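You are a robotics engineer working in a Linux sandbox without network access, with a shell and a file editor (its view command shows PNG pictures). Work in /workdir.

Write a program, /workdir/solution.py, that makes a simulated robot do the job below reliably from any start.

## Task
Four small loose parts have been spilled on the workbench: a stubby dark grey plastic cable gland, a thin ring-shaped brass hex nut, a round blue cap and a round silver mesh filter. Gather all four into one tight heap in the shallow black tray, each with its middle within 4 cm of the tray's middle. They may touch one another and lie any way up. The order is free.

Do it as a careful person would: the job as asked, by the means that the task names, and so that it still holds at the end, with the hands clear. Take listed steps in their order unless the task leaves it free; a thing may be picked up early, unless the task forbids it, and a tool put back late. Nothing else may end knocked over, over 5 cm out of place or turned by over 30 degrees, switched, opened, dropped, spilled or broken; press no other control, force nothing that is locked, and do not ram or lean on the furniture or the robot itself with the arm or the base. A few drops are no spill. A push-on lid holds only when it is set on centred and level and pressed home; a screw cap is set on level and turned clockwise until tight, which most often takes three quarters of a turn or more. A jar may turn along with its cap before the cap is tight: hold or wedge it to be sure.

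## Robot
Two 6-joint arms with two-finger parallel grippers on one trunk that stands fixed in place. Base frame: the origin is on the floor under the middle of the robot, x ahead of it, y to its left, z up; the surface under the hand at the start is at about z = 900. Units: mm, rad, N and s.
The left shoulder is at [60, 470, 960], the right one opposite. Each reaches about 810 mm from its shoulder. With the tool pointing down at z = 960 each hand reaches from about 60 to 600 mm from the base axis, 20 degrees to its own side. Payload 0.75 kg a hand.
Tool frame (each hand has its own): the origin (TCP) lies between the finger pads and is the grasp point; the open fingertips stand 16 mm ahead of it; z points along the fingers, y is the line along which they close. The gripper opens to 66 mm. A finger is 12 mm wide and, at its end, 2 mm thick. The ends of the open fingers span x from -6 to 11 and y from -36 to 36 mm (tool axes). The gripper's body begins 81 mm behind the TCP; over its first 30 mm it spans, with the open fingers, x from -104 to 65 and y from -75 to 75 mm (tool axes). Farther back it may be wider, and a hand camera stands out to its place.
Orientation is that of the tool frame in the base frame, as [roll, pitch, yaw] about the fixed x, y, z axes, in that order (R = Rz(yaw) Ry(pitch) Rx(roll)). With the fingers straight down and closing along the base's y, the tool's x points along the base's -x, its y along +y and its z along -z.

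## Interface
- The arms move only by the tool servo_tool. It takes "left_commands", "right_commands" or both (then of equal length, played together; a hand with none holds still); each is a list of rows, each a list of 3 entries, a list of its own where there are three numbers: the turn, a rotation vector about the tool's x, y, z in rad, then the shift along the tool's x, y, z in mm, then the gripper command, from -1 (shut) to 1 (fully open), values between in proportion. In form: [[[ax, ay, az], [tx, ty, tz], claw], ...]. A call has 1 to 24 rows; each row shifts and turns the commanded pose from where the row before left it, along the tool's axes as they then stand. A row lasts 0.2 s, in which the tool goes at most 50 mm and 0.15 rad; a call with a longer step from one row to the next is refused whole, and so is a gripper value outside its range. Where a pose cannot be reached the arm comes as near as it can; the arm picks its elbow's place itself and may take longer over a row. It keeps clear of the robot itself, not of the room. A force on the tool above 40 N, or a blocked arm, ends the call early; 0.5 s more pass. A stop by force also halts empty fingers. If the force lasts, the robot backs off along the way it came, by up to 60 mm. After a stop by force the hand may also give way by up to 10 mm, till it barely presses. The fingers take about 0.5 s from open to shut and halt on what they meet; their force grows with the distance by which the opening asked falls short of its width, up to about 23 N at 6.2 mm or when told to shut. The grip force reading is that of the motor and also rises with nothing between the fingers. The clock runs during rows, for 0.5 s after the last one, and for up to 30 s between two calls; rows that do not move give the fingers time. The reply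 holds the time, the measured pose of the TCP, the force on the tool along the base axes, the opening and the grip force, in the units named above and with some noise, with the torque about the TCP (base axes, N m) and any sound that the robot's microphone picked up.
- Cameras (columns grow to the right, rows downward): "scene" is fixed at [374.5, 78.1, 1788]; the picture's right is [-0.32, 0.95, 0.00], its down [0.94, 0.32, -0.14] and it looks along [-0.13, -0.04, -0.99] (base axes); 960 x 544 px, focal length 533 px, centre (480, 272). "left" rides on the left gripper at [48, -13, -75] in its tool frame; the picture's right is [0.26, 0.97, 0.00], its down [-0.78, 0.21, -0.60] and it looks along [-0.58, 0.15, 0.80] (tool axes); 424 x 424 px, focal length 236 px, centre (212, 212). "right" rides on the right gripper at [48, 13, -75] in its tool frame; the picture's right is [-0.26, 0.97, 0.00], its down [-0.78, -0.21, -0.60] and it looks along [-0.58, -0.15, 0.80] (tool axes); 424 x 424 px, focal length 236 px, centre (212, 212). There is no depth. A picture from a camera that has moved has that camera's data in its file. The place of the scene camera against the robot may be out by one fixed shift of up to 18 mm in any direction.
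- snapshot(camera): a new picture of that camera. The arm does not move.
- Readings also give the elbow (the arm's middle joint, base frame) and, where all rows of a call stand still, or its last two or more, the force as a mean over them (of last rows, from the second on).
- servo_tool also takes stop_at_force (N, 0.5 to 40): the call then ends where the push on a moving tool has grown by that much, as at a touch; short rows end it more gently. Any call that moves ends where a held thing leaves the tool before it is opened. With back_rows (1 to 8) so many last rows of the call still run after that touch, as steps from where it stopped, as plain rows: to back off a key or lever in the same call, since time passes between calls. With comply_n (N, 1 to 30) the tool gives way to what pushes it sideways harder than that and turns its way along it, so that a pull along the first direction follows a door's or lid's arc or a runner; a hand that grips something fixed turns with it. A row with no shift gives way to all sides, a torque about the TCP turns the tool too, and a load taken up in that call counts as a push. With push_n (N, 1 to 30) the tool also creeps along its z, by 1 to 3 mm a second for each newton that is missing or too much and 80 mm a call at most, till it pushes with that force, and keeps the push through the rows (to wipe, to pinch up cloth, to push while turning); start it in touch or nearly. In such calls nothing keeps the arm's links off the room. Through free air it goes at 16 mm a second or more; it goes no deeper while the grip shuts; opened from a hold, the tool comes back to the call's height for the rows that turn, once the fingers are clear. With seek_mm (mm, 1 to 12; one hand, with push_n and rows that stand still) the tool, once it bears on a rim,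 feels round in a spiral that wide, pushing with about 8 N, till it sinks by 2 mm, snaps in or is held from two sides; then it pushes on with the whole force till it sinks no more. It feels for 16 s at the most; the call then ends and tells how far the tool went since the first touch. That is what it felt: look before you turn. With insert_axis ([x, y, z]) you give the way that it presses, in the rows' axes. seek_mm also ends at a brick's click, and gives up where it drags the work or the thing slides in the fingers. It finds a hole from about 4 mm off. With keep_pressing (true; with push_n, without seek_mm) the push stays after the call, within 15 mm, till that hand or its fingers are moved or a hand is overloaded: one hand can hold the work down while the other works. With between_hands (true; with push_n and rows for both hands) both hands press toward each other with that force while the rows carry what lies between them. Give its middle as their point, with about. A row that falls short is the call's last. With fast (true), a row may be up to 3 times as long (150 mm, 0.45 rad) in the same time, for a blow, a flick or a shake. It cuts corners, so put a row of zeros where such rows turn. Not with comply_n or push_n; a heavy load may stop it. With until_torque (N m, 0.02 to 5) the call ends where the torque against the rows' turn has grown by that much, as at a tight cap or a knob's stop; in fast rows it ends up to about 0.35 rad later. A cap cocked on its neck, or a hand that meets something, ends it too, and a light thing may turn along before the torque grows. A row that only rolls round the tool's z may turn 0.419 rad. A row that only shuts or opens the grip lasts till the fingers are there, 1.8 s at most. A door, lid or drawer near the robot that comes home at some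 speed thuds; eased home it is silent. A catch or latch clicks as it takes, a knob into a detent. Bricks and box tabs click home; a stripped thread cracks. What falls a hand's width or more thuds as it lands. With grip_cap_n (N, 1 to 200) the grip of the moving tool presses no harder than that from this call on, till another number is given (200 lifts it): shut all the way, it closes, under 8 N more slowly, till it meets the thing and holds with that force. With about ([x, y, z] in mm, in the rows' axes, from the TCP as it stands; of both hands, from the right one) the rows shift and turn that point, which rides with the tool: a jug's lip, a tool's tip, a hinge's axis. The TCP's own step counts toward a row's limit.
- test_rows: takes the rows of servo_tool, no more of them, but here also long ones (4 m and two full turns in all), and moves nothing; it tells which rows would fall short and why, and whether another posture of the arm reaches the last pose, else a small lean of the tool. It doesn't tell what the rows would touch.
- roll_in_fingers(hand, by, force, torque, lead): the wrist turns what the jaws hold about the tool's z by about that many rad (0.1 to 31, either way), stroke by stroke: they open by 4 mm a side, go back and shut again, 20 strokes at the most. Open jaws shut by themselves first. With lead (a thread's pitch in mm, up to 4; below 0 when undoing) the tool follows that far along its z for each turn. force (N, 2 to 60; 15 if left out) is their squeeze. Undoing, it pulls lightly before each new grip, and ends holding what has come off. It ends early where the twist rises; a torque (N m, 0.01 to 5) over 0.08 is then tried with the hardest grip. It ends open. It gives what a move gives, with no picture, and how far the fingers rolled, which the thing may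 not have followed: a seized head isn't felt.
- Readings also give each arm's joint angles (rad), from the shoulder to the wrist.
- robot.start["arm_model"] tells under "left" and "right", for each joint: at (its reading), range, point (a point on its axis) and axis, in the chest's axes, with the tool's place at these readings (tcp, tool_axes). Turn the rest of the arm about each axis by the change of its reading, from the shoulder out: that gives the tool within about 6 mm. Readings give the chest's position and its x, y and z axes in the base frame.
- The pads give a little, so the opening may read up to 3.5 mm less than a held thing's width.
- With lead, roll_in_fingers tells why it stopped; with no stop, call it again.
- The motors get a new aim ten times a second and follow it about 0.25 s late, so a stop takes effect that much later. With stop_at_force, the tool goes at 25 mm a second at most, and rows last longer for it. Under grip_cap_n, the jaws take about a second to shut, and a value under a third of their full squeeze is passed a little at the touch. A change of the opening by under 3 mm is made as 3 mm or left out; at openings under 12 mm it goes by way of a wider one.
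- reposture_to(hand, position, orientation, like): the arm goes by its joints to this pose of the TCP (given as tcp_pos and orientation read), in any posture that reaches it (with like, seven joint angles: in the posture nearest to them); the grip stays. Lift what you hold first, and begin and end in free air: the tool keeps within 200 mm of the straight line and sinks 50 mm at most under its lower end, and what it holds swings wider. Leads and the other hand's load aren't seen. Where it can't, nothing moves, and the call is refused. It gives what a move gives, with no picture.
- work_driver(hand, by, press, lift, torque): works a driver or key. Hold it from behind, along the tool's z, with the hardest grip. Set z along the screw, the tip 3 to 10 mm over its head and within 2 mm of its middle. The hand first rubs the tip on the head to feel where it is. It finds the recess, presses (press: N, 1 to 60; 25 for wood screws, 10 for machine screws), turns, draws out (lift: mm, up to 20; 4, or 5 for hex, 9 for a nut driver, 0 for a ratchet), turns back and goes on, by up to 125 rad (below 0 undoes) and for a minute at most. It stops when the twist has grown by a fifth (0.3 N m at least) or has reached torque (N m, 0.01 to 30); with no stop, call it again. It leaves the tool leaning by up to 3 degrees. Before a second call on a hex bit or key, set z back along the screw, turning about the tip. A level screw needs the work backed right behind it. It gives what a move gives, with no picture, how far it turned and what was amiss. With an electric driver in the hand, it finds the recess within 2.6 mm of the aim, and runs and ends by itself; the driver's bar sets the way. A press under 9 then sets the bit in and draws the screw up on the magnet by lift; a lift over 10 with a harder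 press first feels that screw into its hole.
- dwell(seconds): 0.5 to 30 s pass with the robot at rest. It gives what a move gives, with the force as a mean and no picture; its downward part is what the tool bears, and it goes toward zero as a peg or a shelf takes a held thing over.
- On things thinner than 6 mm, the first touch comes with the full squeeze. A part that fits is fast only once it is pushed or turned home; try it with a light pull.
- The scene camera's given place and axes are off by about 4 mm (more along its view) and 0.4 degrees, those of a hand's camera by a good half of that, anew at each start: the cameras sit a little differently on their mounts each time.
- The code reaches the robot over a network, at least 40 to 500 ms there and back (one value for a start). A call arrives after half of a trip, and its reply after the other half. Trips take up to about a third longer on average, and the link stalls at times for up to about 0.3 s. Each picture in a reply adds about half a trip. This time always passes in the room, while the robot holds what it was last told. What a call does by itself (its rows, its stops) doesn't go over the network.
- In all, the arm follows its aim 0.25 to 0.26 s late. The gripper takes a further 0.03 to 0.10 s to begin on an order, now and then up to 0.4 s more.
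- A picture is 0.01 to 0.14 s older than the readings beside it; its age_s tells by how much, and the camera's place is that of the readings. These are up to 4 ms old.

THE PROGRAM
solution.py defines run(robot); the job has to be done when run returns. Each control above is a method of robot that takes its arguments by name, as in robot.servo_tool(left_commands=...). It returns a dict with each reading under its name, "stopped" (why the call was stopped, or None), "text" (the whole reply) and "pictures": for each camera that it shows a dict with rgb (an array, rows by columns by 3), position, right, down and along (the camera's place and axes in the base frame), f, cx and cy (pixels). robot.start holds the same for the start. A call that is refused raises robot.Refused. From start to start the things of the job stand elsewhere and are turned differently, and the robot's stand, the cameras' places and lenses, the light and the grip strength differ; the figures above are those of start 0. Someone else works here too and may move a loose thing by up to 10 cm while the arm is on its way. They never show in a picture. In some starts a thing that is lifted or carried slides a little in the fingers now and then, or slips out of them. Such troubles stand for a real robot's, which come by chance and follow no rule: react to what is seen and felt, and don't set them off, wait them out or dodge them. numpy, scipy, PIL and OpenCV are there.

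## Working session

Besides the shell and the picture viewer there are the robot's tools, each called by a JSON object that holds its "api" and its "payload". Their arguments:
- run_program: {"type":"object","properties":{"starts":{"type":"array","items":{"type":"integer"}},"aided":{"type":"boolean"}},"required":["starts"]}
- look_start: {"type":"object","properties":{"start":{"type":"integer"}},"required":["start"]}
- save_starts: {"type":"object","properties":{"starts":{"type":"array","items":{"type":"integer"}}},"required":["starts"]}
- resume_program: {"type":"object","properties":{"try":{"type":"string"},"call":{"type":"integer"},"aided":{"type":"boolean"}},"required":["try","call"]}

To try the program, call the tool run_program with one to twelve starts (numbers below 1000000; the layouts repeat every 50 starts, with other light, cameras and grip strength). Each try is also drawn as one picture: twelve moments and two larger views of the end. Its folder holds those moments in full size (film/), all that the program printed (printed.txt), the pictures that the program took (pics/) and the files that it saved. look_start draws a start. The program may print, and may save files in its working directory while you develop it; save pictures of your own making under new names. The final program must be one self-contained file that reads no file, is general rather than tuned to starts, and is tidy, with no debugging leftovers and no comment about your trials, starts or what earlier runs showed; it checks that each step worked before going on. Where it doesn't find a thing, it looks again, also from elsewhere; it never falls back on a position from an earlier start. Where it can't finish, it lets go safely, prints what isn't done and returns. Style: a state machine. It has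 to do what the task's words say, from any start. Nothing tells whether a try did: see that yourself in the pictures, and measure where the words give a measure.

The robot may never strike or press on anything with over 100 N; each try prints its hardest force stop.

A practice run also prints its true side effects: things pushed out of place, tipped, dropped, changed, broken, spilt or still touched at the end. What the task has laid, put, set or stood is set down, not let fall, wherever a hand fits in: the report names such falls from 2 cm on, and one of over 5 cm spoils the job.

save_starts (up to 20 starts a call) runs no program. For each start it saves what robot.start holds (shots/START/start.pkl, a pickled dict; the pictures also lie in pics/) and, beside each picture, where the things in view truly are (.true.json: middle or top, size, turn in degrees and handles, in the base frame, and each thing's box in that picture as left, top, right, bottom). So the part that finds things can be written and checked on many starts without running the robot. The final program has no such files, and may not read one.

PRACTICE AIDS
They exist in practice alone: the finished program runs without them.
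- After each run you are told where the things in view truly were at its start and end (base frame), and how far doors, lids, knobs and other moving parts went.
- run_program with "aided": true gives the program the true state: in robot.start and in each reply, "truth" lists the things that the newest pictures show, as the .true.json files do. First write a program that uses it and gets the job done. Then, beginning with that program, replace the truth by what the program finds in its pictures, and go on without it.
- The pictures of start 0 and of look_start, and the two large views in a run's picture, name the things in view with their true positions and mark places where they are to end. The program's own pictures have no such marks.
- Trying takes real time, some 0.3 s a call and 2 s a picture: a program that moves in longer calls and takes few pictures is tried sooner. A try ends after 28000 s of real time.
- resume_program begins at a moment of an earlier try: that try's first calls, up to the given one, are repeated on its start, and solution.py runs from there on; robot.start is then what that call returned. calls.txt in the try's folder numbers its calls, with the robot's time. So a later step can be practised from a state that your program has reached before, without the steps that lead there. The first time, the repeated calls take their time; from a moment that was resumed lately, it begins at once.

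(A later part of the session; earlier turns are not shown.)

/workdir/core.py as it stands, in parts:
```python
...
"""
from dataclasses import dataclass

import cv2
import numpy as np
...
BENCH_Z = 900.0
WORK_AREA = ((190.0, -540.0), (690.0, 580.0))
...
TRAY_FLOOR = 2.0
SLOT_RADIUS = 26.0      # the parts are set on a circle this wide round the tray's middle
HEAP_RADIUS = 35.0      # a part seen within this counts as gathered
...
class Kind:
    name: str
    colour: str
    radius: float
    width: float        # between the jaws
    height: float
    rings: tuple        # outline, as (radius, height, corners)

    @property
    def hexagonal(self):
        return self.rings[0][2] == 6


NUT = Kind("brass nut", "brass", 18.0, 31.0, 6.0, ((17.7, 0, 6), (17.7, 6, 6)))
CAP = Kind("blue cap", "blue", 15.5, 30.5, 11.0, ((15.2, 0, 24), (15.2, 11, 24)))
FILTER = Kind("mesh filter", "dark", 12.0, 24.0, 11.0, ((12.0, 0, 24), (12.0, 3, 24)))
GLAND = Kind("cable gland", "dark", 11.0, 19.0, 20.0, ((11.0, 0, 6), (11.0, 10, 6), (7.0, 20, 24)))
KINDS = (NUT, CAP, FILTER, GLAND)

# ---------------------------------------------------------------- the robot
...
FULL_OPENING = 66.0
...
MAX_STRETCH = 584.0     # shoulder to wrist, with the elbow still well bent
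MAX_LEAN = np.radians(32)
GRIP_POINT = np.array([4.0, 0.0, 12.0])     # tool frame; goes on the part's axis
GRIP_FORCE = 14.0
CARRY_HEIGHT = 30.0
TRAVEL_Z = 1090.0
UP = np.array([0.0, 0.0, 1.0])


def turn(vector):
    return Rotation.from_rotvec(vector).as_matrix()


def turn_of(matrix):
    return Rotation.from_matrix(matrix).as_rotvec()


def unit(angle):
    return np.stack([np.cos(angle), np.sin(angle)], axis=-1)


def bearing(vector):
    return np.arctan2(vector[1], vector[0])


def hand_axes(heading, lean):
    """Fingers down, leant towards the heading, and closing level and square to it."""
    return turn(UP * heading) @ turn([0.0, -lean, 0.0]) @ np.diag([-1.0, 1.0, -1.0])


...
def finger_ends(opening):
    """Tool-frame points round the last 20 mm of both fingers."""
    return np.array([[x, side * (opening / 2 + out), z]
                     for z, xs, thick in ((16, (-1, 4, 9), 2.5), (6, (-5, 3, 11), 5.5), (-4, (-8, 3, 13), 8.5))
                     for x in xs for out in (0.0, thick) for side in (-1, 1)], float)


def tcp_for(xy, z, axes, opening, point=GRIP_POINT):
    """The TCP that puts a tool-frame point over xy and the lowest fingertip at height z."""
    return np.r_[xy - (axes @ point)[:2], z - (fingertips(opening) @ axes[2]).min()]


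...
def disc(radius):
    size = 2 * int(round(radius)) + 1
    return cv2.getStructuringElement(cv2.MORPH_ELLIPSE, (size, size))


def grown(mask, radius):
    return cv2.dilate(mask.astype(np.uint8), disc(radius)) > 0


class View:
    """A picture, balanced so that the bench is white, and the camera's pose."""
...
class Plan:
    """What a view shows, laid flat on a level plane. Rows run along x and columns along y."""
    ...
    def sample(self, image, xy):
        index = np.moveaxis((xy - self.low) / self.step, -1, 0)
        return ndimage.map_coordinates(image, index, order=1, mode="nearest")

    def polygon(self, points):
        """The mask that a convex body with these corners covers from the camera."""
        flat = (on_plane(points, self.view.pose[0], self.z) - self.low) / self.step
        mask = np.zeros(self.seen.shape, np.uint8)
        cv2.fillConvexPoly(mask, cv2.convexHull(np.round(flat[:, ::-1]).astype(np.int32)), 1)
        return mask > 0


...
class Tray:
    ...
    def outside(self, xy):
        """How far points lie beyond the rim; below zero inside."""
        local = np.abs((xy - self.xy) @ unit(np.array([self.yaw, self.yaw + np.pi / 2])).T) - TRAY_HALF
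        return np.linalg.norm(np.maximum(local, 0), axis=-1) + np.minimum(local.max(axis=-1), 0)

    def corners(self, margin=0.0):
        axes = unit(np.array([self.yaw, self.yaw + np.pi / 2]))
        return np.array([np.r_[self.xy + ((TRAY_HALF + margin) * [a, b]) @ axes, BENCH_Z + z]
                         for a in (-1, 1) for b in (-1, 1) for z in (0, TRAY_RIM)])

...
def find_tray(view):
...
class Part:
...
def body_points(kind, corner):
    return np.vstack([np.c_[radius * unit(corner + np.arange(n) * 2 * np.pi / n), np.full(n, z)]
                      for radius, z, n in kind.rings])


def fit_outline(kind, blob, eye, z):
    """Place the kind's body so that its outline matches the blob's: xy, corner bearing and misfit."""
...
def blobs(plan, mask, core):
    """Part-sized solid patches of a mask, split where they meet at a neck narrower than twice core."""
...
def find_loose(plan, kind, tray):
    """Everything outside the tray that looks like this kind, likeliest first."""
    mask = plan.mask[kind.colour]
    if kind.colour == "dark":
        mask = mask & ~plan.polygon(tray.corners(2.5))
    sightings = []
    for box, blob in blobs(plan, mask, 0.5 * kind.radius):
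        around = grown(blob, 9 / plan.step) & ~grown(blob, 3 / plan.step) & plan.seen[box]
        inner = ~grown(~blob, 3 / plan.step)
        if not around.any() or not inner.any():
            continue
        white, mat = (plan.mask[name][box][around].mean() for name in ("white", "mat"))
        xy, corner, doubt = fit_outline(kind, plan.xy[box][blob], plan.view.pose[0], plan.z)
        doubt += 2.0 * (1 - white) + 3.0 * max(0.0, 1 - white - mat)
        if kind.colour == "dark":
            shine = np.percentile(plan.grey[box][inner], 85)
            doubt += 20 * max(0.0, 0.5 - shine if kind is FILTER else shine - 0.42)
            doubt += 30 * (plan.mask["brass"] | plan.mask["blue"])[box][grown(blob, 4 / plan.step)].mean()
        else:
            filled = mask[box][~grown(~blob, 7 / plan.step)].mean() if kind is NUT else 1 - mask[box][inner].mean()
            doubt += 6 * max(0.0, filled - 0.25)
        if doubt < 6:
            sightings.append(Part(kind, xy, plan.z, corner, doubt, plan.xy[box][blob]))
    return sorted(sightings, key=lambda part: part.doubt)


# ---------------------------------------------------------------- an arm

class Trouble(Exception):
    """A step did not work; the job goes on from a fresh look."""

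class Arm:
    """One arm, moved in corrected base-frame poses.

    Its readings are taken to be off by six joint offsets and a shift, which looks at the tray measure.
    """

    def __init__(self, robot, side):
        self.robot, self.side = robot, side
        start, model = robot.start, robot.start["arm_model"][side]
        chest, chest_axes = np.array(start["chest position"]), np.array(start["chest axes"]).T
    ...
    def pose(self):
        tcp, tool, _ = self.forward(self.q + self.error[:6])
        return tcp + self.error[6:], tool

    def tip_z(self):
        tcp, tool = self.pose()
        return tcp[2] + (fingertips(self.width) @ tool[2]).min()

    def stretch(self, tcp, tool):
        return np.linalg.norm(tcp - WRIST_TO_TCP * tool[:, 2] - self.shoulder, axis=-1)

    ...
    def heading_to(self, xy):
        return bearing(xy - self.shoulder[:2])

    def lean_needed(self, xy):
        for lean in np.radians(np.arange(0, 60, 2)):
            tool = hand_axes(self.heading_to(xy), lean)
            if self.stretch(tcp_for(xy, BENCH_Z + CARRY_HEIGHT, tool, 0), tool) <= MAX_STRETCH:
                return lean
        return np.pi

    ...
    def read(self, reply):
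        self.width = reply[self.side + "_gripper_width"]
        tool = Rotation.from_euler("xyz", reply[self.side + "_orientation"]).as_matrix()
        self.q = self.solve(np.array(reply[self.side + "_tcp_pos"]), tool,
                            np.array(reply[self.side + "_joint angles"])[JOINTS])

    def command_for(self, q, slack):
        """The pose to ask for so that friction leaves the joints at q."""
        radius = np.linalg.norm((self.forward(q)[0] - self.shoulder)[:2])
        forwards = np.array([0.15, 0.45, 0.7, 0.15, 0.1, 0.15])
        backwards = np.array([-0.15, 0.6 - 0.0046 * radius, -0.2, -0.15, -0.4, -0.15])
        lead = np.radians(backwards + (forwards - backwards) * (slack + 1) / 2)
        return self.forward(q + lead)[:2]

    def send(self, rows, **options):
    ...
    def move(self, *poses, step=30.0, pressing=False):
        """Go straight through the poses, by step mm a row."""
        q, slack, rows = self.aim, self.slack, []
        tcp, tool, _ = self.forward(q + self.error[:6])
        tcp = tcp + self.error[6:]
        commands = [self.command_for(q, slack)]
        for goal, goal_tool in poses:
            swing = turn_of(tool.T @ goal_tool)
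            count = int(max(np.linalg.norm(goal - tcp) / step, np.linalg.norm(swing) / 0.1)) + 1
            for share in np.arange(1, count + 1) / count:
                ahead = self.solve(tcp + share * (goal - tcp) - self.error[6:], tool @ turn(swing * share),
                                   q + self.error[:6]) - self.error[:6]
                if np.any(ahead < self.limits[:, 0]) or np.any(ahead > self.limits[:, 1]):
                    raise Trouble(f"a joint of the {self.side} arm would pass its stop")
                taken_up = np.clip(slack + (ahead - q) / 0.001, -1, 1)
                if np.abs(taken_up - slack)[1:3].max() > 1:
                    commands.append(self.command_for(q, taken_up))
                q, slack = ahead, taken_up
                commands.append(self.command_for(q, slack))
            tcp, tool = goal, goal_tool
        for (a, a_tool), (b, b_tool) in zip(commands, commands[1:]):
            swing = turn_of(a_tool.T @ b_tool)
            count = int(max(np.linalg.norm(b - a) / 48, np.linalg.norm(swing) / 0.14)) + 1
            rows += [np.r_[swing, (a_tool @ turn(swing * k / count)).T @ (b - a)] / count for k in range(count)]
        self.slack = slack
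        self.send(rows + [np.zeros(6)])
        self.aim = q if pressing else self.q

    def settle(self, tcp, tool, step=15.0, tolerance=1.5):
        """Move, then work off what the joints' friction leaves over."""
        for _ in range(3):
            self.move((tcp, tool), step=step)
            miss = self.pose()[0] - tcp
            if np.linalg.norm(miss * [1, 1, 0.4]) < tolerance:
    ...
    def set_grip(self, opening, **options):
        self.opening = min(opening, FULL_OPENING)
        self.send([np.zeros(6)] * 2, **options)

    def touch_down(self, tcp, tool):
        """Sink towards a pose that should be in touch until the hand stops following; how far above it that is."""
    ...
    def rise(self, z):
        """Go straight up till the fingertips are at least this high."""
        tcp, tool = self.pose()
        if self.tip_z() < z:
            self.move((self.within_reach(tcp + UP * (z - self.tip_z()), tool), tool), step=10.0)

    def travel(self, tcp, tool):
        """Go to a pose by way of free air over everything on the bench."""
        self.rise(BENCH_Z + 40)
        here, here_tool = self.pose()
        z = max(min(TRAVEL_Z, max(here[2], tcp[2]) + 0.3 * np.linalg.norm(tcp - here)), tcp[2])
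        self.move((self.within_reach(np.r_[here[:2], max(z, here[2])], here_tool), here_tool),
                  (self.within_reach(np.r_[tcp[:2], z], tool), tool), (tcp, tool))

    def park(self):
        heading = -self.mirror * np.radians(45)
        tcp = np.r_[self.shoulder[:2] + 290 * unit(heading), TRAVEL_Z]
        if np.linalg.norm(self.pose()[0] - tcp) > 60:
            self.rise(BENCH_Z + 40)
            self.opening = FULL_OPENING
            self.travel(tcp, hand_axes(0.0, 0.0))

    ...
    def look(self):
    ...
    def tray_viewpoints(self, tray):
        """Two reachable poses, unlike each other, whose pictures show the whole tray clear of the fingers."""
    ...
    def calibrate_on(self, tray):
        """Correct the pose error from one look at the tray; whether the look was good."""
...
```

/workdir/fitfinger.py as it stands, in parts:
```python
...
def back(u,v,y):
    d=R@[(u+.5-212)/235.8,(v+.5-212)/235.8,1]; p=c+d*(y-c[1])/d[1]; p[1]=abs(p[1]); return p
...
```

```bash
cd /workdir; python - <<'EOF'
s=open('core.py').read()
s=s.replace("""            doubt += 30 * (plan.mask["brass"] | plan.mask["blue"])[box][grown(blob, 4 / plan.step)].mean()
""","""            doubt += 30 * (plan.mask["brass"] | plan.mask["blue"])[box][blob].mean()
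""")
s=s.replace("from dataclasses import dataclass\n","from dataclasses import dataclass\nfrom itertools import product\n")

s=s.replace('''# ---------------------------------------------------------------- an arm
''','''def find_in_tray(plan, kind, tray):
    """Everything on the tray's floor that looks like this kind, likeliest first."""
    inside = (tray.outside(plan.xy) < -4) & plan.seen
    if not inside.any():
        return []
    floor = np.median(plan.grey[inside])
    coloured = grown(plan.mask["brass"] | plan.mask["blue"], 3 / plan.step)
    shiny = (plan.grey > floor + 0.2) & ~coloured
    mask = {NUT: plan.mask["brass"], CAP: plan.mask["blue"], FILTER: shiny,
            GLAND: (plan.grey > floor + 0.04) & ~coloured & ~grown(shiny, 4 / plan.step)}[kind]
    sightings = []
    for box, blob in blobs(plan, mask & inside, 0.35 * kind.radius):
        xy, corner, doubt = fit_outline(kind, plan.xy[box][blob], plan.view.pose[0], plan.z)
        if doubt < 6:
            sightings.append(Part(kind, xy, plan.z + TRAY_FLOOR, corner, doubt, plan.xy[box][blob]))
    return sorted(sightings, key=lambda part: part.doubt)


def find_parts(plan, tray):
    """The likeliest reading of a plan in which no two kinds claim the same thing."""
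    options = [find_loose(plan, kind, tray)[:2] + find_in_tray(plan, kind, tray)[:2] + [None] for kind in KINDS]

    def doubt(choice):
        parts = [part for part in choice if part]
        clash = any(np.linalg.norm(a.xy - b.xy) < 8 and a.kind.colour == b.kind.colour
                    for i, a in enumerate(parts) for b in parts[:i])
        return sum(part.doubt if part else 4.5 for part in choice) + 100 * clash
    return {part.kind: part for part in min(product(*options), key=doubt) if part}


class Room:
    """How much free space the fingers have at each place, among the parts, the rim and other things."""

    def __init__(self, plan, tray, parts):
        self.plan, self.tray, self.parts = plan, tray, parts
        clutter = plan.seen & ~plan.mask["white"] & ~plan.mask["mat"] & ~plan.polygon(tray.corners(5))
        for part in parts.values():
            clutter &= ~grown(plan.polygon(body_points(part.kind, part.corner) + np.r_[part.xy, part.z]), 6)
        clutter = cv2.morphologyEx(clutter.astype(np.uint8), cv2.MORPH_OPEN, disc(3))
        self.to_clutter = ndimage.distance_transform_edt(clutter == 0) * plan.step

    def at(self, xy, ignoring):
        gaps = [self.plan.sample(self.to_clutter, xy), np.abs(self.tray.outside(xy) + 1.5) - 1.5]
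        gaps += [np.linalg.norm(xy - part.xy, axis=-1) - part.kind.radius
                 for part in self.parts.values() if part.kind is not ignoring]
        return np.min(gaps, axis=0)


# ---------------------------------------------------------------- an arm
''')

s=s.replace('''        for (a, a_tool), (b, b_tool) in zip(commands, commands[1:]):
            swing = turn_of(a_tool.T @ b_tool)
            count = int(max(np.linalg.norm(b - a) / 48, np.linalg.norm(swing) / 0.14)) + 1
            rows += [np.r_[swing, (a_tool @ turn(swing * k / count)).T @ (b - a)] / count for k in range(count)]
        self.slack = slack
        self.send(rows + [np.zeros(6)])
        self.aim = q if pressing else self.q
''','''        self.slack = slack
        self.send(rows_through(commands))
        self.aim = q if pressing else self.q

    def ease_off(self):
        """Take back the part of the command that lies beyond what the hand touches."""
        self.send(rows_through([self.command_for(q, self.slack) for q in (self.aim, self.q)]))
        self.aim = self.q
''')
s=s.replace("q, slack, rows = self.aim, self.slack, []","q, slack = self.aim, self.slack")
s=s.replace('''class Arm:
    """One arm,''','''def rows_through(poses):
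    """Servo rows, each a turn and a shift, that lead from the first pose through the others."""
    rows = []
    for (a, a_tool), (b, b_tool) in zip(poses, poses[1:]):
        swing = turn_of(a_tool.T @ b_tool)
        count = int(max(np.linalg.norm(b - a) / 48, np.linalg.norm(swing) / 0.14)) + 1
        rows += [np.r_[swing, (a_tool @ turn(swing * k / count)).T @ (b - a)] / count for k in range(count)]
    return rows + [np.zeros(6)]


class Arm:
    """One arm,''')

s+='''
    def calibrate(self, tray):
        self.opening = FULL_OPENING
        for viewpoint in self.tray_viewpoints(tray):
            self.travel(*viewpoint)
            self.calibrated |= self.calibrate_on(tray)
        if not self.calibrated:
            raise Trouble(f"the {self.side} hand does not see the tray where it was")

    # ---- choosing a way to hold the hand

    def best_hand(self, xy, opening, room, kind, corner=None):
        """The cost and tool axes of the best reachable way to have the jaws round a part at xy."""
        best, ends = (np.inf, None), finger_ends(opening)
        for swing in np.radians(np.arange(-90, 91, 5)):
            heading = self.heading_to(xy) + swing
            for lean in np.arange(0, MAX_LEAN + 1e-6, np.radians(2)):
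                tool = hand_axes(heading, lean)
                tcp = tcp_for(xy, BENCH_Z + CARRY_HEIGHT, tool, opening)
                if self.stretch(tcp, tool) <= MAX_STRETCH:
                    gap = room.at((tcp + ends @ tool.T)[:, :2], kind).min()
                    cost = 2 * abs(swing) + 12 * lean + max(0.0, 5 - gap) + 0.1 * max(0.0, 20 - gap)
                    if corner is not None:
                        cost += 12 * abs((heading - corner + np.pi / 6) % (np.pi / 3) - np.pi / 6)
                    best = min(best, (cost, tool), key=lambda option: option[0])
                    break
        return best


# ---------------------------------------------------------------- the job

class Job:
    """The state machine. Each state is a method that returns the next one."""

    def __init__(self, robot):
        self.robot = robot
        self.arms = [Arm(robot, "right"), Arm(robot, "left")]
        self.tray = self.room = self.slots = None
        self.parts = {}
        self.tries = dict.fromkeys(KINDS, 0)
        self.searches = self.troubles = 0
        self.arm = self.part = self.tool = self.goal = None

    def run(self):
        state = self.survey
        while state:
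            try:
                state = state()
            except (Trouble, self.robot.Refused) as trouble:
                print("Trouble:", trouble)
                self.troubles += 1
                state = self.recover if self.troubles <= MAX_TROUBLES else None
        self.report()

    def gathered(self, kind):
        return kind in self.parts and np.linalg.norm(self.parts[kind].xy - self.tray.xy) <= HEAP_RADIUS

    def report(self):
        left_over = [kind.name for kind in KINDS if not self.gathered(kind)]
        print("Not seen in the heap: " + ", ".join(left_over) if left_over else "All four parts are in the heap.")

    def scene(self):
        return View(self.robot.snapshot(camera="scene")["pictures"]["scene"])

    def survey(self):
        """With the hands out of the way, see where everything is."""
        for arm in self.arms:
            arm.park()
        view = self.scene()
        tray = find_tray(view)
        if tray is None:
            raise Trouble("the tray is not to be seen")
        self.tray = tray
        plan = Plan(view, *WORK_AREA, 1.0)
        self.parts = find_parts(plan, tray)
        self.room = Room(plan, tray, self.parts)
        return self.choose

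    def choose(self):
        """Take the next part, the arm for it and the place where it goes."""
        waiting = [part for kind, part in self.parts.items()
                   if not self.gathered(kind) and self.tries[kind] < MAX_TRIES]
        if not waiting:
            return None
        self.part = min(waiting, key=lambda part: (self.tries[part.kind], ORDER.index(part.kind)))
        self.tries[self.part.kind] += 1
        able = [arm for arm in self.arms if arm.lean_needed(self.part.xy) <= MAX_LEAN]
        if not able:
            raise Trouble(f"the {self.part.kind.name} is out of reach")
        slot = self.slot(self.part.kind)
        self.arm = min(able, key=lambda arm: 2 * arm.lean_needed(self.part.xy) + arm.lean_needed(slot)
                       + (arm.lean_needed(slot) > MAX_LEAN))
        self.goal = self.heap_place(slot) if self.arm.lean_needed(slot) <= MAX_LEAN else self.relay_place()
        return self.approach if self.arm.calibrated else self.calibrate

    def slot(self, kind):
        """The kind's own place in the heap, which the arm on its side can fill with the jaws closing radially."""
        right, left = (arm.heading_to(self.tray.xy) for arm in self.arms)
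        angle = (right + left + np.pi / 2) / 2 + kind.quarter * np.pi / 2
        return self.tray.xy + SLOT_RADIUS * unit(angle)

    def heap_place(self, slot):
        """The slot, or the best place in the heap that other parts leave free; with the hand's axes for it."""
        kind, options = self.part.kind, []
        ring = self.tray.xy + SLOT_RADIUS * unit(bearing(slot - self.tray.xy) + np.arange(24) * np.pi / 12)
        for xy in [*ring, self.tray.xy]:
            cost, tool = self.arm.best_hand(xy, kind.width + RELEASE, self.room, kind)
            cost += 3 * max(0.0, kind.radius + 2 - self.room.at(xy[None], kind)[0]) + 0.4 * np.linalg.norm(xy - slot)
            options.append((cost, np.r_[xy, BENCH_Z + TRAY_FLOOR], tool))
        return min(options, key=lambda option: option[0])[1:]

    def relay_place(self):
        """A free place on the bench that both arms reach; with the hand's axes for it."""
        kind, plan = self.part.kind, self.room.plan
        xy = plan.xy[::8, ::8][plan.mask["white"][::8, ::8]]
        far = np.max([np.linalg.norm(xy - arm.shoulder[:2], axis=1) for arm in self.arms], axis=0)
        xy = xy[np.argmin(far + 10 * np.maximum(0, 45 - self.room.at(xy, kind)))]
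        tool = self.arm.best_hand(xy, kind.width + RELEASE, self.room, kind)[1]
        if tool is None:
            raise Trouble("there is no free place that both arms reach")
        return np.r_[xy, BENCH_Z], tool

    def calibrate(self):
        self.arm.calibrate(self.tray)
        return self.approach

    def sight(self, z, tolerance):
        """Find the part again with the hand camera, near where it was last seen."""
        part = self.part
        plan = Plan(self.arm.look(), part.xy - 70, part.xy + 70, 0.5, z)
        for seen in find_loose(plan, part.kind, self.tray):
            if np.linalg.norm(seen.xy - part.xy) < tolerance:
                self.part = seen
                return
        raise Trouble(f"the {part.kind.name} is not where it was seen")

    def approach(self):
        """Hover over the part, look, and bring the open jaws down to just above it."""
        arm, kind, spotted = self.arm, self.part.kind, self.part
        opening = kind.width + GAP
        self.tool = arm.best_hand(spotted.xy, opening, self.room, kind)[1]
        arm.opening = FULL_OPENING
        arm.travel(tcp_for(spotted.xy, spotted.z, self.tool, opening) - 70 * self.tool[:, 2], self.tool)
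        self.sight(spotted.z, 20)
        corner = self.part.corner if kind.hexagonal else None
        self.tool = arm.best_hand(spotted.xy, opening, self.room, kind, corner)[1]
        arm.opening = opening
        tcp = tcp_for(self.part.xy, spotted.z + CARRY_HEIGHT, self.tool, opening)
        arm.move((tcp - 20 * self.tool[:, 2], self.tool))
        arm.settle(tcp, self.tool)
        self.sight(spotted.z, 10)
        return self.straddle

    def straddle(self):
        """Feel for the bench with a finger on each side of the part, and see that it lies between them."""
        arm, kind = self.arm, self.part.kind
        for _ in range(4):
            tcp = tcp_for(self.part.xy, self.part.z, self.tool, arm.opening)
            arm.settle(tcp + UP * (kind.height + 8), self.tool, step=8.0)
            arm.settle(tcp + UP * 6, self.tool, step=8.0)
            arm.touch_down(tcp, self.tool)
            arm.ease_off()
            self.sight(arm.tip_z(), 15)
            at, tool = arm.pose()
            miss = (np.r_[self.part.xy - (at + tool @ GRIP_POINT)[:2], 0]) @ tool
            if abs(miss[0]) < 2.5 and abs(miss[1]) < 4:
                return self.grasp
            arm.rise(self.part.z + kind.height + 8)
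        raise Trouble(f"the jaws do not get round the {kind.name}")

    def check_hold(self):
        if not 8 < self.arm.width < 2 * self.part.kind.radius + 3:
            raise Trouble(f"the {self.part.kind.name} is not in the jaws")

    def grasp(self):
        self.arm.set_grip(0.0, grip_cap_n=GRIP_FORCE)
        self.check_hold()
        self.arm.rise(self.part.z + CARRY_HEIGHT)
        self.check_hold()
        return self.carry

    def carry(self):
        place, tool = self.goal
        tcp = tcp_for(place[:2], BENCH_Z + CARRY_HEIGHT + 4, tool, self.arm.width)
        self.arm.settle(tcp, tool, step=20.0)
        self.check_hold()
        return self.set_down

    def set_down(self):
        arm, (place, tool) = self.arm, self.goal
        tcp = tcp_for(place[:2], place[2], tool, arm.width)
        arm.settle(tcp + UP * 6, tool, step=8.0)
        arm.touch_down(tcp, tool)
        arm.ease_off()
        arm.set_grip(arm.width + RELEASE)
        arm.rise(BENCH_Z + 45)
        return self.survey

    def recover(self):
        """Put down what the hand may hold, open it and draw back."""
        arm = self.arm
        if arm and arm.opening == 0:
            if arm.width > 8:
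                tcp, tool = arm.pose()
                arm.touch_down(tcp - UP * (arm.tip_z() - BENCH_Z), tool)
            arm.set_grip(arm.width + RELEASE)
        return self.survey


def run(robot):
    Job(robot).run()
'''
s=s.replace('''    rings: tuple        # outline, as (radius, height, corners)
''','''    quarter: int        # its side of the heap
    rings: tuple        # outline, as (radius, height, corners)
''')
s=s.replace('18.0, 31.0, 6.0, ((','18.0, 31.0, 6.0, 2, ((').replace('15.5, 30.5, 11.0, ((','15.5, 30.5, 11.0, 1, ((').replace('12.0, 24.0, 11.0, ((','12.0, 24.0, 11.0, 3, ((').replace('11.0, 19.0, 20.0, ((','11.0, 19.0, 20.0, 0, ((')
s=s.replace("KINDS = (NUT, CAP, FILTER, GLAND)\n","KINDS = (CAP, FILTER, NUT, GLAND)\nORDER = KINDS\n")
s=s.replace("CARRY_HEIGHT = 30.0\n","CARRY_HEIGHT = 30.0\nGAP = 16.0\nRELEASE = 9.0\nMAX_TRIES = 6\nMAX_TROUBLES = 12\n")
open('core.py','w').write(s)
EOF
cat > dev.py <<'EOF'


# ======== practice logging only ========
import pickle as _pk
_LOG=[]
_N={'brass nut':'brass back nut','blue cap':'thread cap','mesh filter':'mesh filter','cable gland':'cable gland'}
_out=[]
def _p(*a): _out.append(' '.join(str(x) for x in a))
def _r(x,n=1): return np.round(np.asarray(x,float),n).tolist()
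class _Spy:
    def __init__(s,r): s._r=r; s.start=r.start; s.Refused=r.Refused; s.n=0; s.clock=0; s.truth={}; s.last=None
    def _t(s,r):
        for x in r.get('truth') or []:
            if 'centre' in x: s.truth[x['name']]=x
    def servo_tool(s,**k):
        s.n+=1; r=s._r.servo_tool(**k); s.clock=r['clock']; s.last=r; return r
    def snapshot(s,**k):
        s.n+=1; r=s._r.snapshot(**k); s._t(r); s.pic=r['pictures'][k['camera']]; return r
def _wrap(cls,name,post):
    f=getattr(cls,name)
    def g(self,*a,**k):
        try: res=f(self,*a,**k)
        except Exception as e:
            post(self,a,e); raise
        post(self,a,res); return res
    g.__name__=name; setattr(cls,name,g)
def _mv(arm,a,res):
    t,R=arm.pose(); r=arm.robot.last
    _p('   mv',arm.robot.n,arm.side[0],'goal',_r(a[-1][0]),'miss',_r(t-a[-1][0]),'rot',_r(np.degrees(turn_of(R@a[-1][1].T))),'tip %.1f w %.1f'%(arm.tip_z(),arm.width),'F',r[arm.side+'_ft_force'],res or '')
_wrap(Arm,'move',_mv)
_wrap(Arm,'ease_off',lambda arm,a,res:_p('   ease tip %.1f'%arm.tip_z()))
_wrap(Arm,'set_grip',lambda arm,a,res:_p('  grip',a,'w',arm.width,arm.robot.last[arm.side+'_finger_force'],'tip %.1f'%arm.tip_z()))
_wrap(Arm,'touch_down',lambda arm,a,res:_p('  touch',res if isinstance(res,Exception) else _r(res),'tip %.1f'%arm.tip_z()))
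_wrap(Arm,'calibrate_on',lambda arm,a,res:_p('  calib',arm.robot.n,arm.side,res,_r(np.degrees(arm.error[:6])),_r(arm.error[6:]),'mount',_r(arm.mount-arm.stated_mount)))
def _lk(arm,a,v):
    if not isinstance(v,Exception): _LOG.append(dict(n=arm.robot.n,cam=arm.side,pic=arm.robot.pic,pose=v.pose,hidden=v.hidden,hand=arm.pose(),width=arm.width,truth=dict(arm.robot.truth),tray=_J[0].tray.__dict__.copy() if _J[0].tray else None,kind=_J[0].part.kind.name if _J[0].part else None,xy=_J[0].part.xy if _J[0].part else None,tip=arm.tip_z()))
_wrap(Arm,'look',_lk)
_wrap(Job,'scene',lambda j,a,v:_LOG.append(dict(n=j.robot.n,cam='scene',pic=j.robot.pic,truth=dict(j.robot.truth))))
def _sg(j,a,res):
    at,tool=j.arm.pose()
    _p('  sight',j.robot.n,'z %.1f'%a[0],_r(j.part.xy),'corner %.0f doubt %.1f'%(np.degrees(j.part.corner),j.part.doubt),'off',_r(np.r_[j.part.xy-(at+tool@GRIP_POINT)[:2],0]@tool)[:2],res or '')
_wrap(Job,'sight',_sg)
def _st(name):
    def post(j,a,res):
        x=''
        if name=='survey' and j.tray is not None:
            x='tray %s '%_r(j.tray.xy,0)+' '.join('%s%s/%.0f:%.1f'%(k.name.split()[1],_r(p.xy-j.tray.xy,0),np.linalg.norm(p.xy-j.tray.xy),p.doubt) for k,p in j.parts.items())
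            T=j.robot.truth
            if 'antistatic tray' in T: x+=' ERR '+' '.join(str(_r(p.xy-j.tray.xy-np.array(T[_N[k.name]]['centre'][:2])+T['antistatic tray']['centre'][:2],0)) for k,p in j.parts.items() if _N[k.name] in T)
        if name=='choose' and res and not isinstance(res,Exception):
            x='%s %s pick lean %.0f goal %s lean %.0f'%(j.part.kind.name,j.arm.side,np.degrees(j.arm.lean_needed(j.part.xy)),_r(j.goal[0][:2]-j.tray.xy,0),np.degrees(np.arccos(min(1,-j.goal[1][2,2]))))
        _p(name.upper(),j.robot.n,'t%.0f'%j.robot.clock,x,'!! %s'%res if isinstance(res,Exception) else '')
    _wrap(Job,name,post)
for _n in ('survey','choose','calibrate','approach','straddle','grasp','carry','set_down','recover','search'):
    if hasattr(Job,_n): _st(_n)
_J=[None]
def run(robot):
    try:
        _J[0]=Job(_Spy(robot)); _J[0].run()
    finally:
        open('dev.txt','w').write('\n'.join(_out)+'\n')
        _pk.dump(_LOG,open('log.pkl','wb'))
EOF
cat > mk.sh <<'EOF'
#!/bin/sh
cat /workdir/core.py /workdir/dev.py > /workdir/solution.py
EOF
chmod +x mk.sh; ./mk.sh
cat > t_cal.py <<'EOF'
import pickle,sys,time
from core import *
for run_ in ('005_start3','005_start12','005_start2'):
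    L=pickle.load(open(f'runs/{run_}/log.pkl','rb'))
    class R:
        start=L[0][4]; Refused=KeyError
        def snapshot(s,camera): return s.r
    r=R()
    sc=[x for x in L if x[1]=='scene'][0][4]
    tray=find_tray(View(sc['pictures']['scene']))
    for side in('right','left'):
        a=Arm(r,side); n=0
        for x,y in zip(L,L[1:]):
            if x[0]=='view' and x[1]==side and n<4:
                n+=1; a.read(x[4]); r.r=y[4]; t0=time.time(); p0=a.pose()[0]
                ok=a.calibrate_on(tray)
                print(run_,side,ok,np.degrees(a.error[:6]).round(1),a.error[6:].round(1),(a.pose()[0]-p0).round(1),(a.mount-a.stated_mount).round(1),'%.1fs'%(time.time()-t0))
    j=Job(r); j.tray=tray; pl=Plan(View(sc['pictures']['scene']),*WORK_AREA,1.0); t0=time.time(); j.parts=find_parts(pl,tray); j.room=Room(pl,tray,j.parts); print(time.time()-t0); j.choose(); print(j.goal[0],j.arm.side,time.time()-t0)
EOF
python t_cal.py
```

```text
005_start3 right True [ 0.2 -0.4 -0.2 -1.1 -0.3  2.9] [-8.5  0.1  0.1] [-6.5 -0.4  5.5] [-0.4 -0.5  0.5] 0.3s
005_start3 right True [-0.  -0.1 -0.4 -1.1 -0.4  2.7] [-10.5  -0.1   1. ] [ 0.3 -0.6 -0.5] [-0.4 -0.5  0.6] 0.3s
005_start3 right False [-0.  -0.1 -0.4 -1.1 -0.4  2.7] [-10.5  -0.1   1. ] [0. 0. 0.] [-0.4 -0.5  0.6] 0.3s
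005_start3 right False [-0.  -0.1 -0.4 -1.1 -0.4  2.7] [-10.5  -0.1   1. ] [0. 0. 0.] [-0.4 -0.5  0.7] 0.3s
005_start3 left False [0. 0. 0. 0. 0. 0.] [0. 0. 0.] [0. 0. 0.] [0. 0. 0.] 0.2s
005_start3 left False [0. 0. 0. 0. 0. 0.] [0. 0. 0.] [0. 0. 0.] [-1.7  3.   6. ] 0.2s
005_start3 left False [0. 0. 0. 0. 0. 0.] [0. 0. 0.] [0. 0. 0.] [-1.7  2.9  6.3] 0.2s
005_start3 left True [-0.1 -0.5  0.   0.4  2.5  1.2] [ 0.4 -3.5  4.2] [-5.1  4.1  8.3] [-1.7  2.9  6.3] 0.4s
0.33968472480773926
[408.86306709  15.89260612 902.        ] right 0.6911332607269287
005_start12 right True [ 1.  -0.2 -0.2 -2.6 -0.4  1.7] [-12.1   3.1  -0.2] [-11.5   4.5   3.8] [-0.1 -2.3  5.3] 0.3s
005_start12 right True [ 1.1 -0.1 -0.3 -2.6 -0.3  1.9] [-11.1   2.7  -0.2] [0.4 0.1 0.1] [-0.2 -2.3  5.4] 0.3s
005_start12 right True [ 0.9 -0.5  0.2 -2.6 -0.5  1.7] [-12.2   4.9  -0.2] [-0.4 -0.2 -0.5] [-0.2 -2.3  5.4] 0.3s
005_start12 right False [ 0.9 -0.5  0.2 -2.6 -0.5  1.7] [-12.2   4.9  -0.2] [0. 0. 0.] [-0.1 -2.3  5.4] 0.3s
005_start12 left True [ 0.  -0.2  0.  -0.3  0.   4.5] [-11.2   1.1  -0.3] [-10.6   1.9   1.5] [0. 0. 0.] 0.3s
005_start12 left True [ 0.2 -0.3 -0.1 -0.4  0.2  4.8] [-10.4   2.6  -1.4] [-0.6  0.7  0.3] [0. 0. 0.] 0.3s
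005_start12 left True [-0.  -0.1 -0.5 -0.4  0.1  4.4] [-13.1   3.5  -2.1] [-0.1  0.8 -0.5] [0. 0. 0.] 0.3s
005_start12 left True [-0.2 -0.6  0.4 -0.4 -0.1  4.2] [-13.1  -0.2  -1. ] [ 0.3 -0.9  1.1] [1.5 1.5 2.2] 0.3s
0.2859623432159424
[337.69193551  44.05482755 902.        ] right 0.6180596351623535
005_start2 right True [ 1.9 -0.  -0.3 -5.5 -1.2  0.7] [-14.   12.9  -0.6] [-10.6  16.6   4.5] [ 2.1 -2.3 -1.2] 0.3s
005_start2 right True [ 1.4  0.2 -0.6 -5.3 -1.2  0.3] [-17.4  13.5  -1. ] [ 0.1 -1.1 -0.6] [ 2.1 -2.2 -1.1] 0.3s
005_start2 right False [ 1.4  0.2 -0.6 -5.3 -1.2  0.3] [-17.4  13.5  -1. ] [0. 0. 0.] [ 2.1 -2.2 -1.2] 0.3s
005_start2 right False [ 1.4  0.2 -0.6 -5.3 -1.2  0.3] [-17.4  13.5  -1. ] [0. 0. 0.] [ 2.1 -2.2 -1.2] 0.3s
005_start2 left True [ 0.9 -0.5 -0.1 -1.1 -0.4 -2. ] [-11.   10.8  -0.8] [-14.4   7.    5. ] [0. 0. 0.] 0.3s
005_start2 left True [-0.2 -0.5  0.3 -1.  -0.9 -3.1] [-17.9   4.    0.3] [ 2.  -1.8 -1. ] [ 5.6  0.5 -3.1] 0.3s
005_start2 left False [-0.2 -0.5  0.3 -1.  -0.9 -3.1] [-17.9   4.    0.3] [0. 0. 0.] [ 5.6  0.5 -3.1] 0.3s
005_start2 left True [-0.2 -0.3  0.5 -1.  -1.3 -3.1] [-17.8   4.4   2.9] [ 0.5 -0.7  0. ] [ 5.7  0.5 -3.1] 0.3s
0.2814483642578125
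[407.82836272  10.1090626  902.        ] right 0.6034083366394043
```

{"api": "run_program", "payload": {"starts": [0,1], "aided": true}}

```text
start 0: the program ran to its end; ended at 275 s after 134 calls; force stops 0; side effects: none; picture: runs/006_start0/film.png
truly, at the start (base frame, mm): brass back nut middle [353.0, 208.0, 903.0], turned -172.0 degrees; antistatic tray top [437.0, 72.0, 902.0], turned 174.0 degrees; cable gland middle [488.0, 226.0, 910.0], turned 105.0 degrees; thread cap middle [283.0, 2.0, 905.0], turned 159.0 degrees; mesh filter middle [434.0, -52.0, 905.0], turned 91.0 degrees; antistatic tray middle [437.0, 72.0, 906.0], turned 174.0 degrees; flash button middle [577.0, -193.0, 943.0], slid to -0.0 (shut 0.0, open 2.0); programmer lid middle [649.0, -150.0, 959.0], turned to -0.0 degrees (shut 0.0, open 105.0); board programmer middle [635.0, -150.0, 927.0], turned -90.0 degrees; display lens middle [628.0, 212.0, 904.0], turned 145.0 degrees
truly, at the end (base frame, mm): brass back nut middle [419.0, 50.0, 905.0], turned 91.0 degrees; antistatic tray top [433.0, 70.0, 902.0], turned 175.0 degrees; cable gland middle [451.0, 88.0, 912.0], turned 111.0 degrees; thread cap middle [414.0, 84.0, 907.0], turned 112.0 degrees; mesh filter middle [455.0, 58.0, 907.0], turned 92.0 degrees; bench scale tare button middle [569.0, -635.0, 919.0], slid to -0.0 (shut 0.0, open 2.0); top stock drawer middle [499.0, -670.0, 779.0], slid to 0.0 (shut 0.0, open 475.0); measuring jug middle [640.0, -850.0, 977.0], turned -90.0 degrees; bench scale middle [655.0, -580.0, 909.0], turned -90.0 degrees
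truly, parts that move: flash button slides from 0 (shut) to 2 (open) mm: -0 at the start, -0 to -0 on the way, -0 at the end; programmer lid turns from 0 (shut) to 105 (open) degrees: -0 at the start, -0 to -0 on the way, -0 at the end; bench scale tare button slides from 0 (shut) to 2 (open) mm: -0 at the start, -0 to -0 on the way, -0 at the end; blue rig tap lever turns from 0 (shut) to 90 (open) degrees: 0 at the start, 0 to 0 on the way, 0 at the end; right double base unit door turns from 0 (shut) to 108 (open) degrees: 0 at the start, 0 to 0 on the way, 0 at the end; hand pump plunger slides from 0 (shut) to 35 (open) mm: -0 at the start, -0 to -0 on the way, -0 at the end; red vent tap turns from 0 (shut) to 90 (open) degrees: 90 at the start, 90 to 90 on the way, 90 at the end; top stock drawer slides from 0 (shut) to 475 (open) mm: 0 at the start, 0 to 0 on the way, 0 at the end
Not seen in the heap: cable gland

start 1: the program ran to its end; ended at 272 s after 153 calls; force stops 0; side effects: none; picture: runs/006_start1/film.png
truly, at the start (base frame, mm): brass back nut middle [541.0, 164.0, 903.0], turned -55.0 degrees; antistatic tray top [506.0, 9.0, 902.0], turned -96.0 degrees; cable gland middle [528.0, 221.0, 910.0], turned 149.0 degrees; thread cap middle [375.0, 9.0, 905.0], turned 99.0 degrees; mesh filter middle [424.0, -181.0, 905.0], turned -7.0 degrees; antistatic tray middle [506.0, 9.0, 906.0], turned -96.0 degrees; failed resin print middle [627.0, 914.0, 917.0], turned -65.0 degrees; flash button middle [627.0, -293.0, 943.0], slid to -0.0 (shut 0.0, open 2.0)
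truly, at the end (base frame, mm): brass back nut middle [497.0, -18.0, 905.0], turned -108.0 degrees; antistatic tray top [509.0, 6.0, 902.0], turned -96.0 degrees; cable gland middle [541.0, 13.0, 912.0], turned 125.0 degrees; thread cap middle [501.0, 13.0, 908.0], turned 103.0 degrees; mesh filter middle [528.0, -7.0, 907.0], turned -1.0 degrees; bench scale tare button middle [619.0, -735.0, 919.0], slid to -0.0 (shut 0.0, open 2.0); top stock drawer middle [549.0, -770.0, 779.0], slid to 0.0 (shut 0.0, open 475.0)
truly, parts that move: flash button slides from 0 (shut) to 2 (open) mm: -0 at the start, -0 to -0 on the way, -0 at the end; top stock drawer slides from 0 (shut) to 475 (open) mm: 0 at the start, 0 to 0 on the way, 0 at the end; programmer lid turns from 0 (shut) to 105 (open) degrees: -0 at the start, -0 to -0 on the way, -0 at the end; right double base unit door turns from 0 (shut) to 108 (open) degrees: 0 at the start, 0 to 0 on the way, 0 at the end; hand pump plunger slides from 0 (shut) to 35 (open) mm: -0 at the start, -0 to -0 on the way, -0 at the end; meter power button slides from 0 (shut) to 1 (open) mm: -0 at the start, -0 to -0 on the way, -0 at the end; brass union nut turns from 0 (shut) to 360 (open) degrees: -0 at the start, -0 to -0 on the way, -0 at the end; bench scale tare button slides from 0 (shut) to 2 (open) mm: -0 at the start, -0 to -0 on the way, -0 at the end
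Trouble: the mesh filter is out of reach
Trouble: the cable gland is not where it was seen
Trouble: the mesh filter is out of reach
Trouble: the mesh filter is out of reach
Trouble: the cable gland is not where it was seen
Trouble: the cable gland is not where it was seen
Trouble: the mesh filter is out of reach
Trouble: the cable gland is not where it was seen
Trouble: the mesh filter is out of reach
Not seen in the heap: mesh filter, cable gland
```

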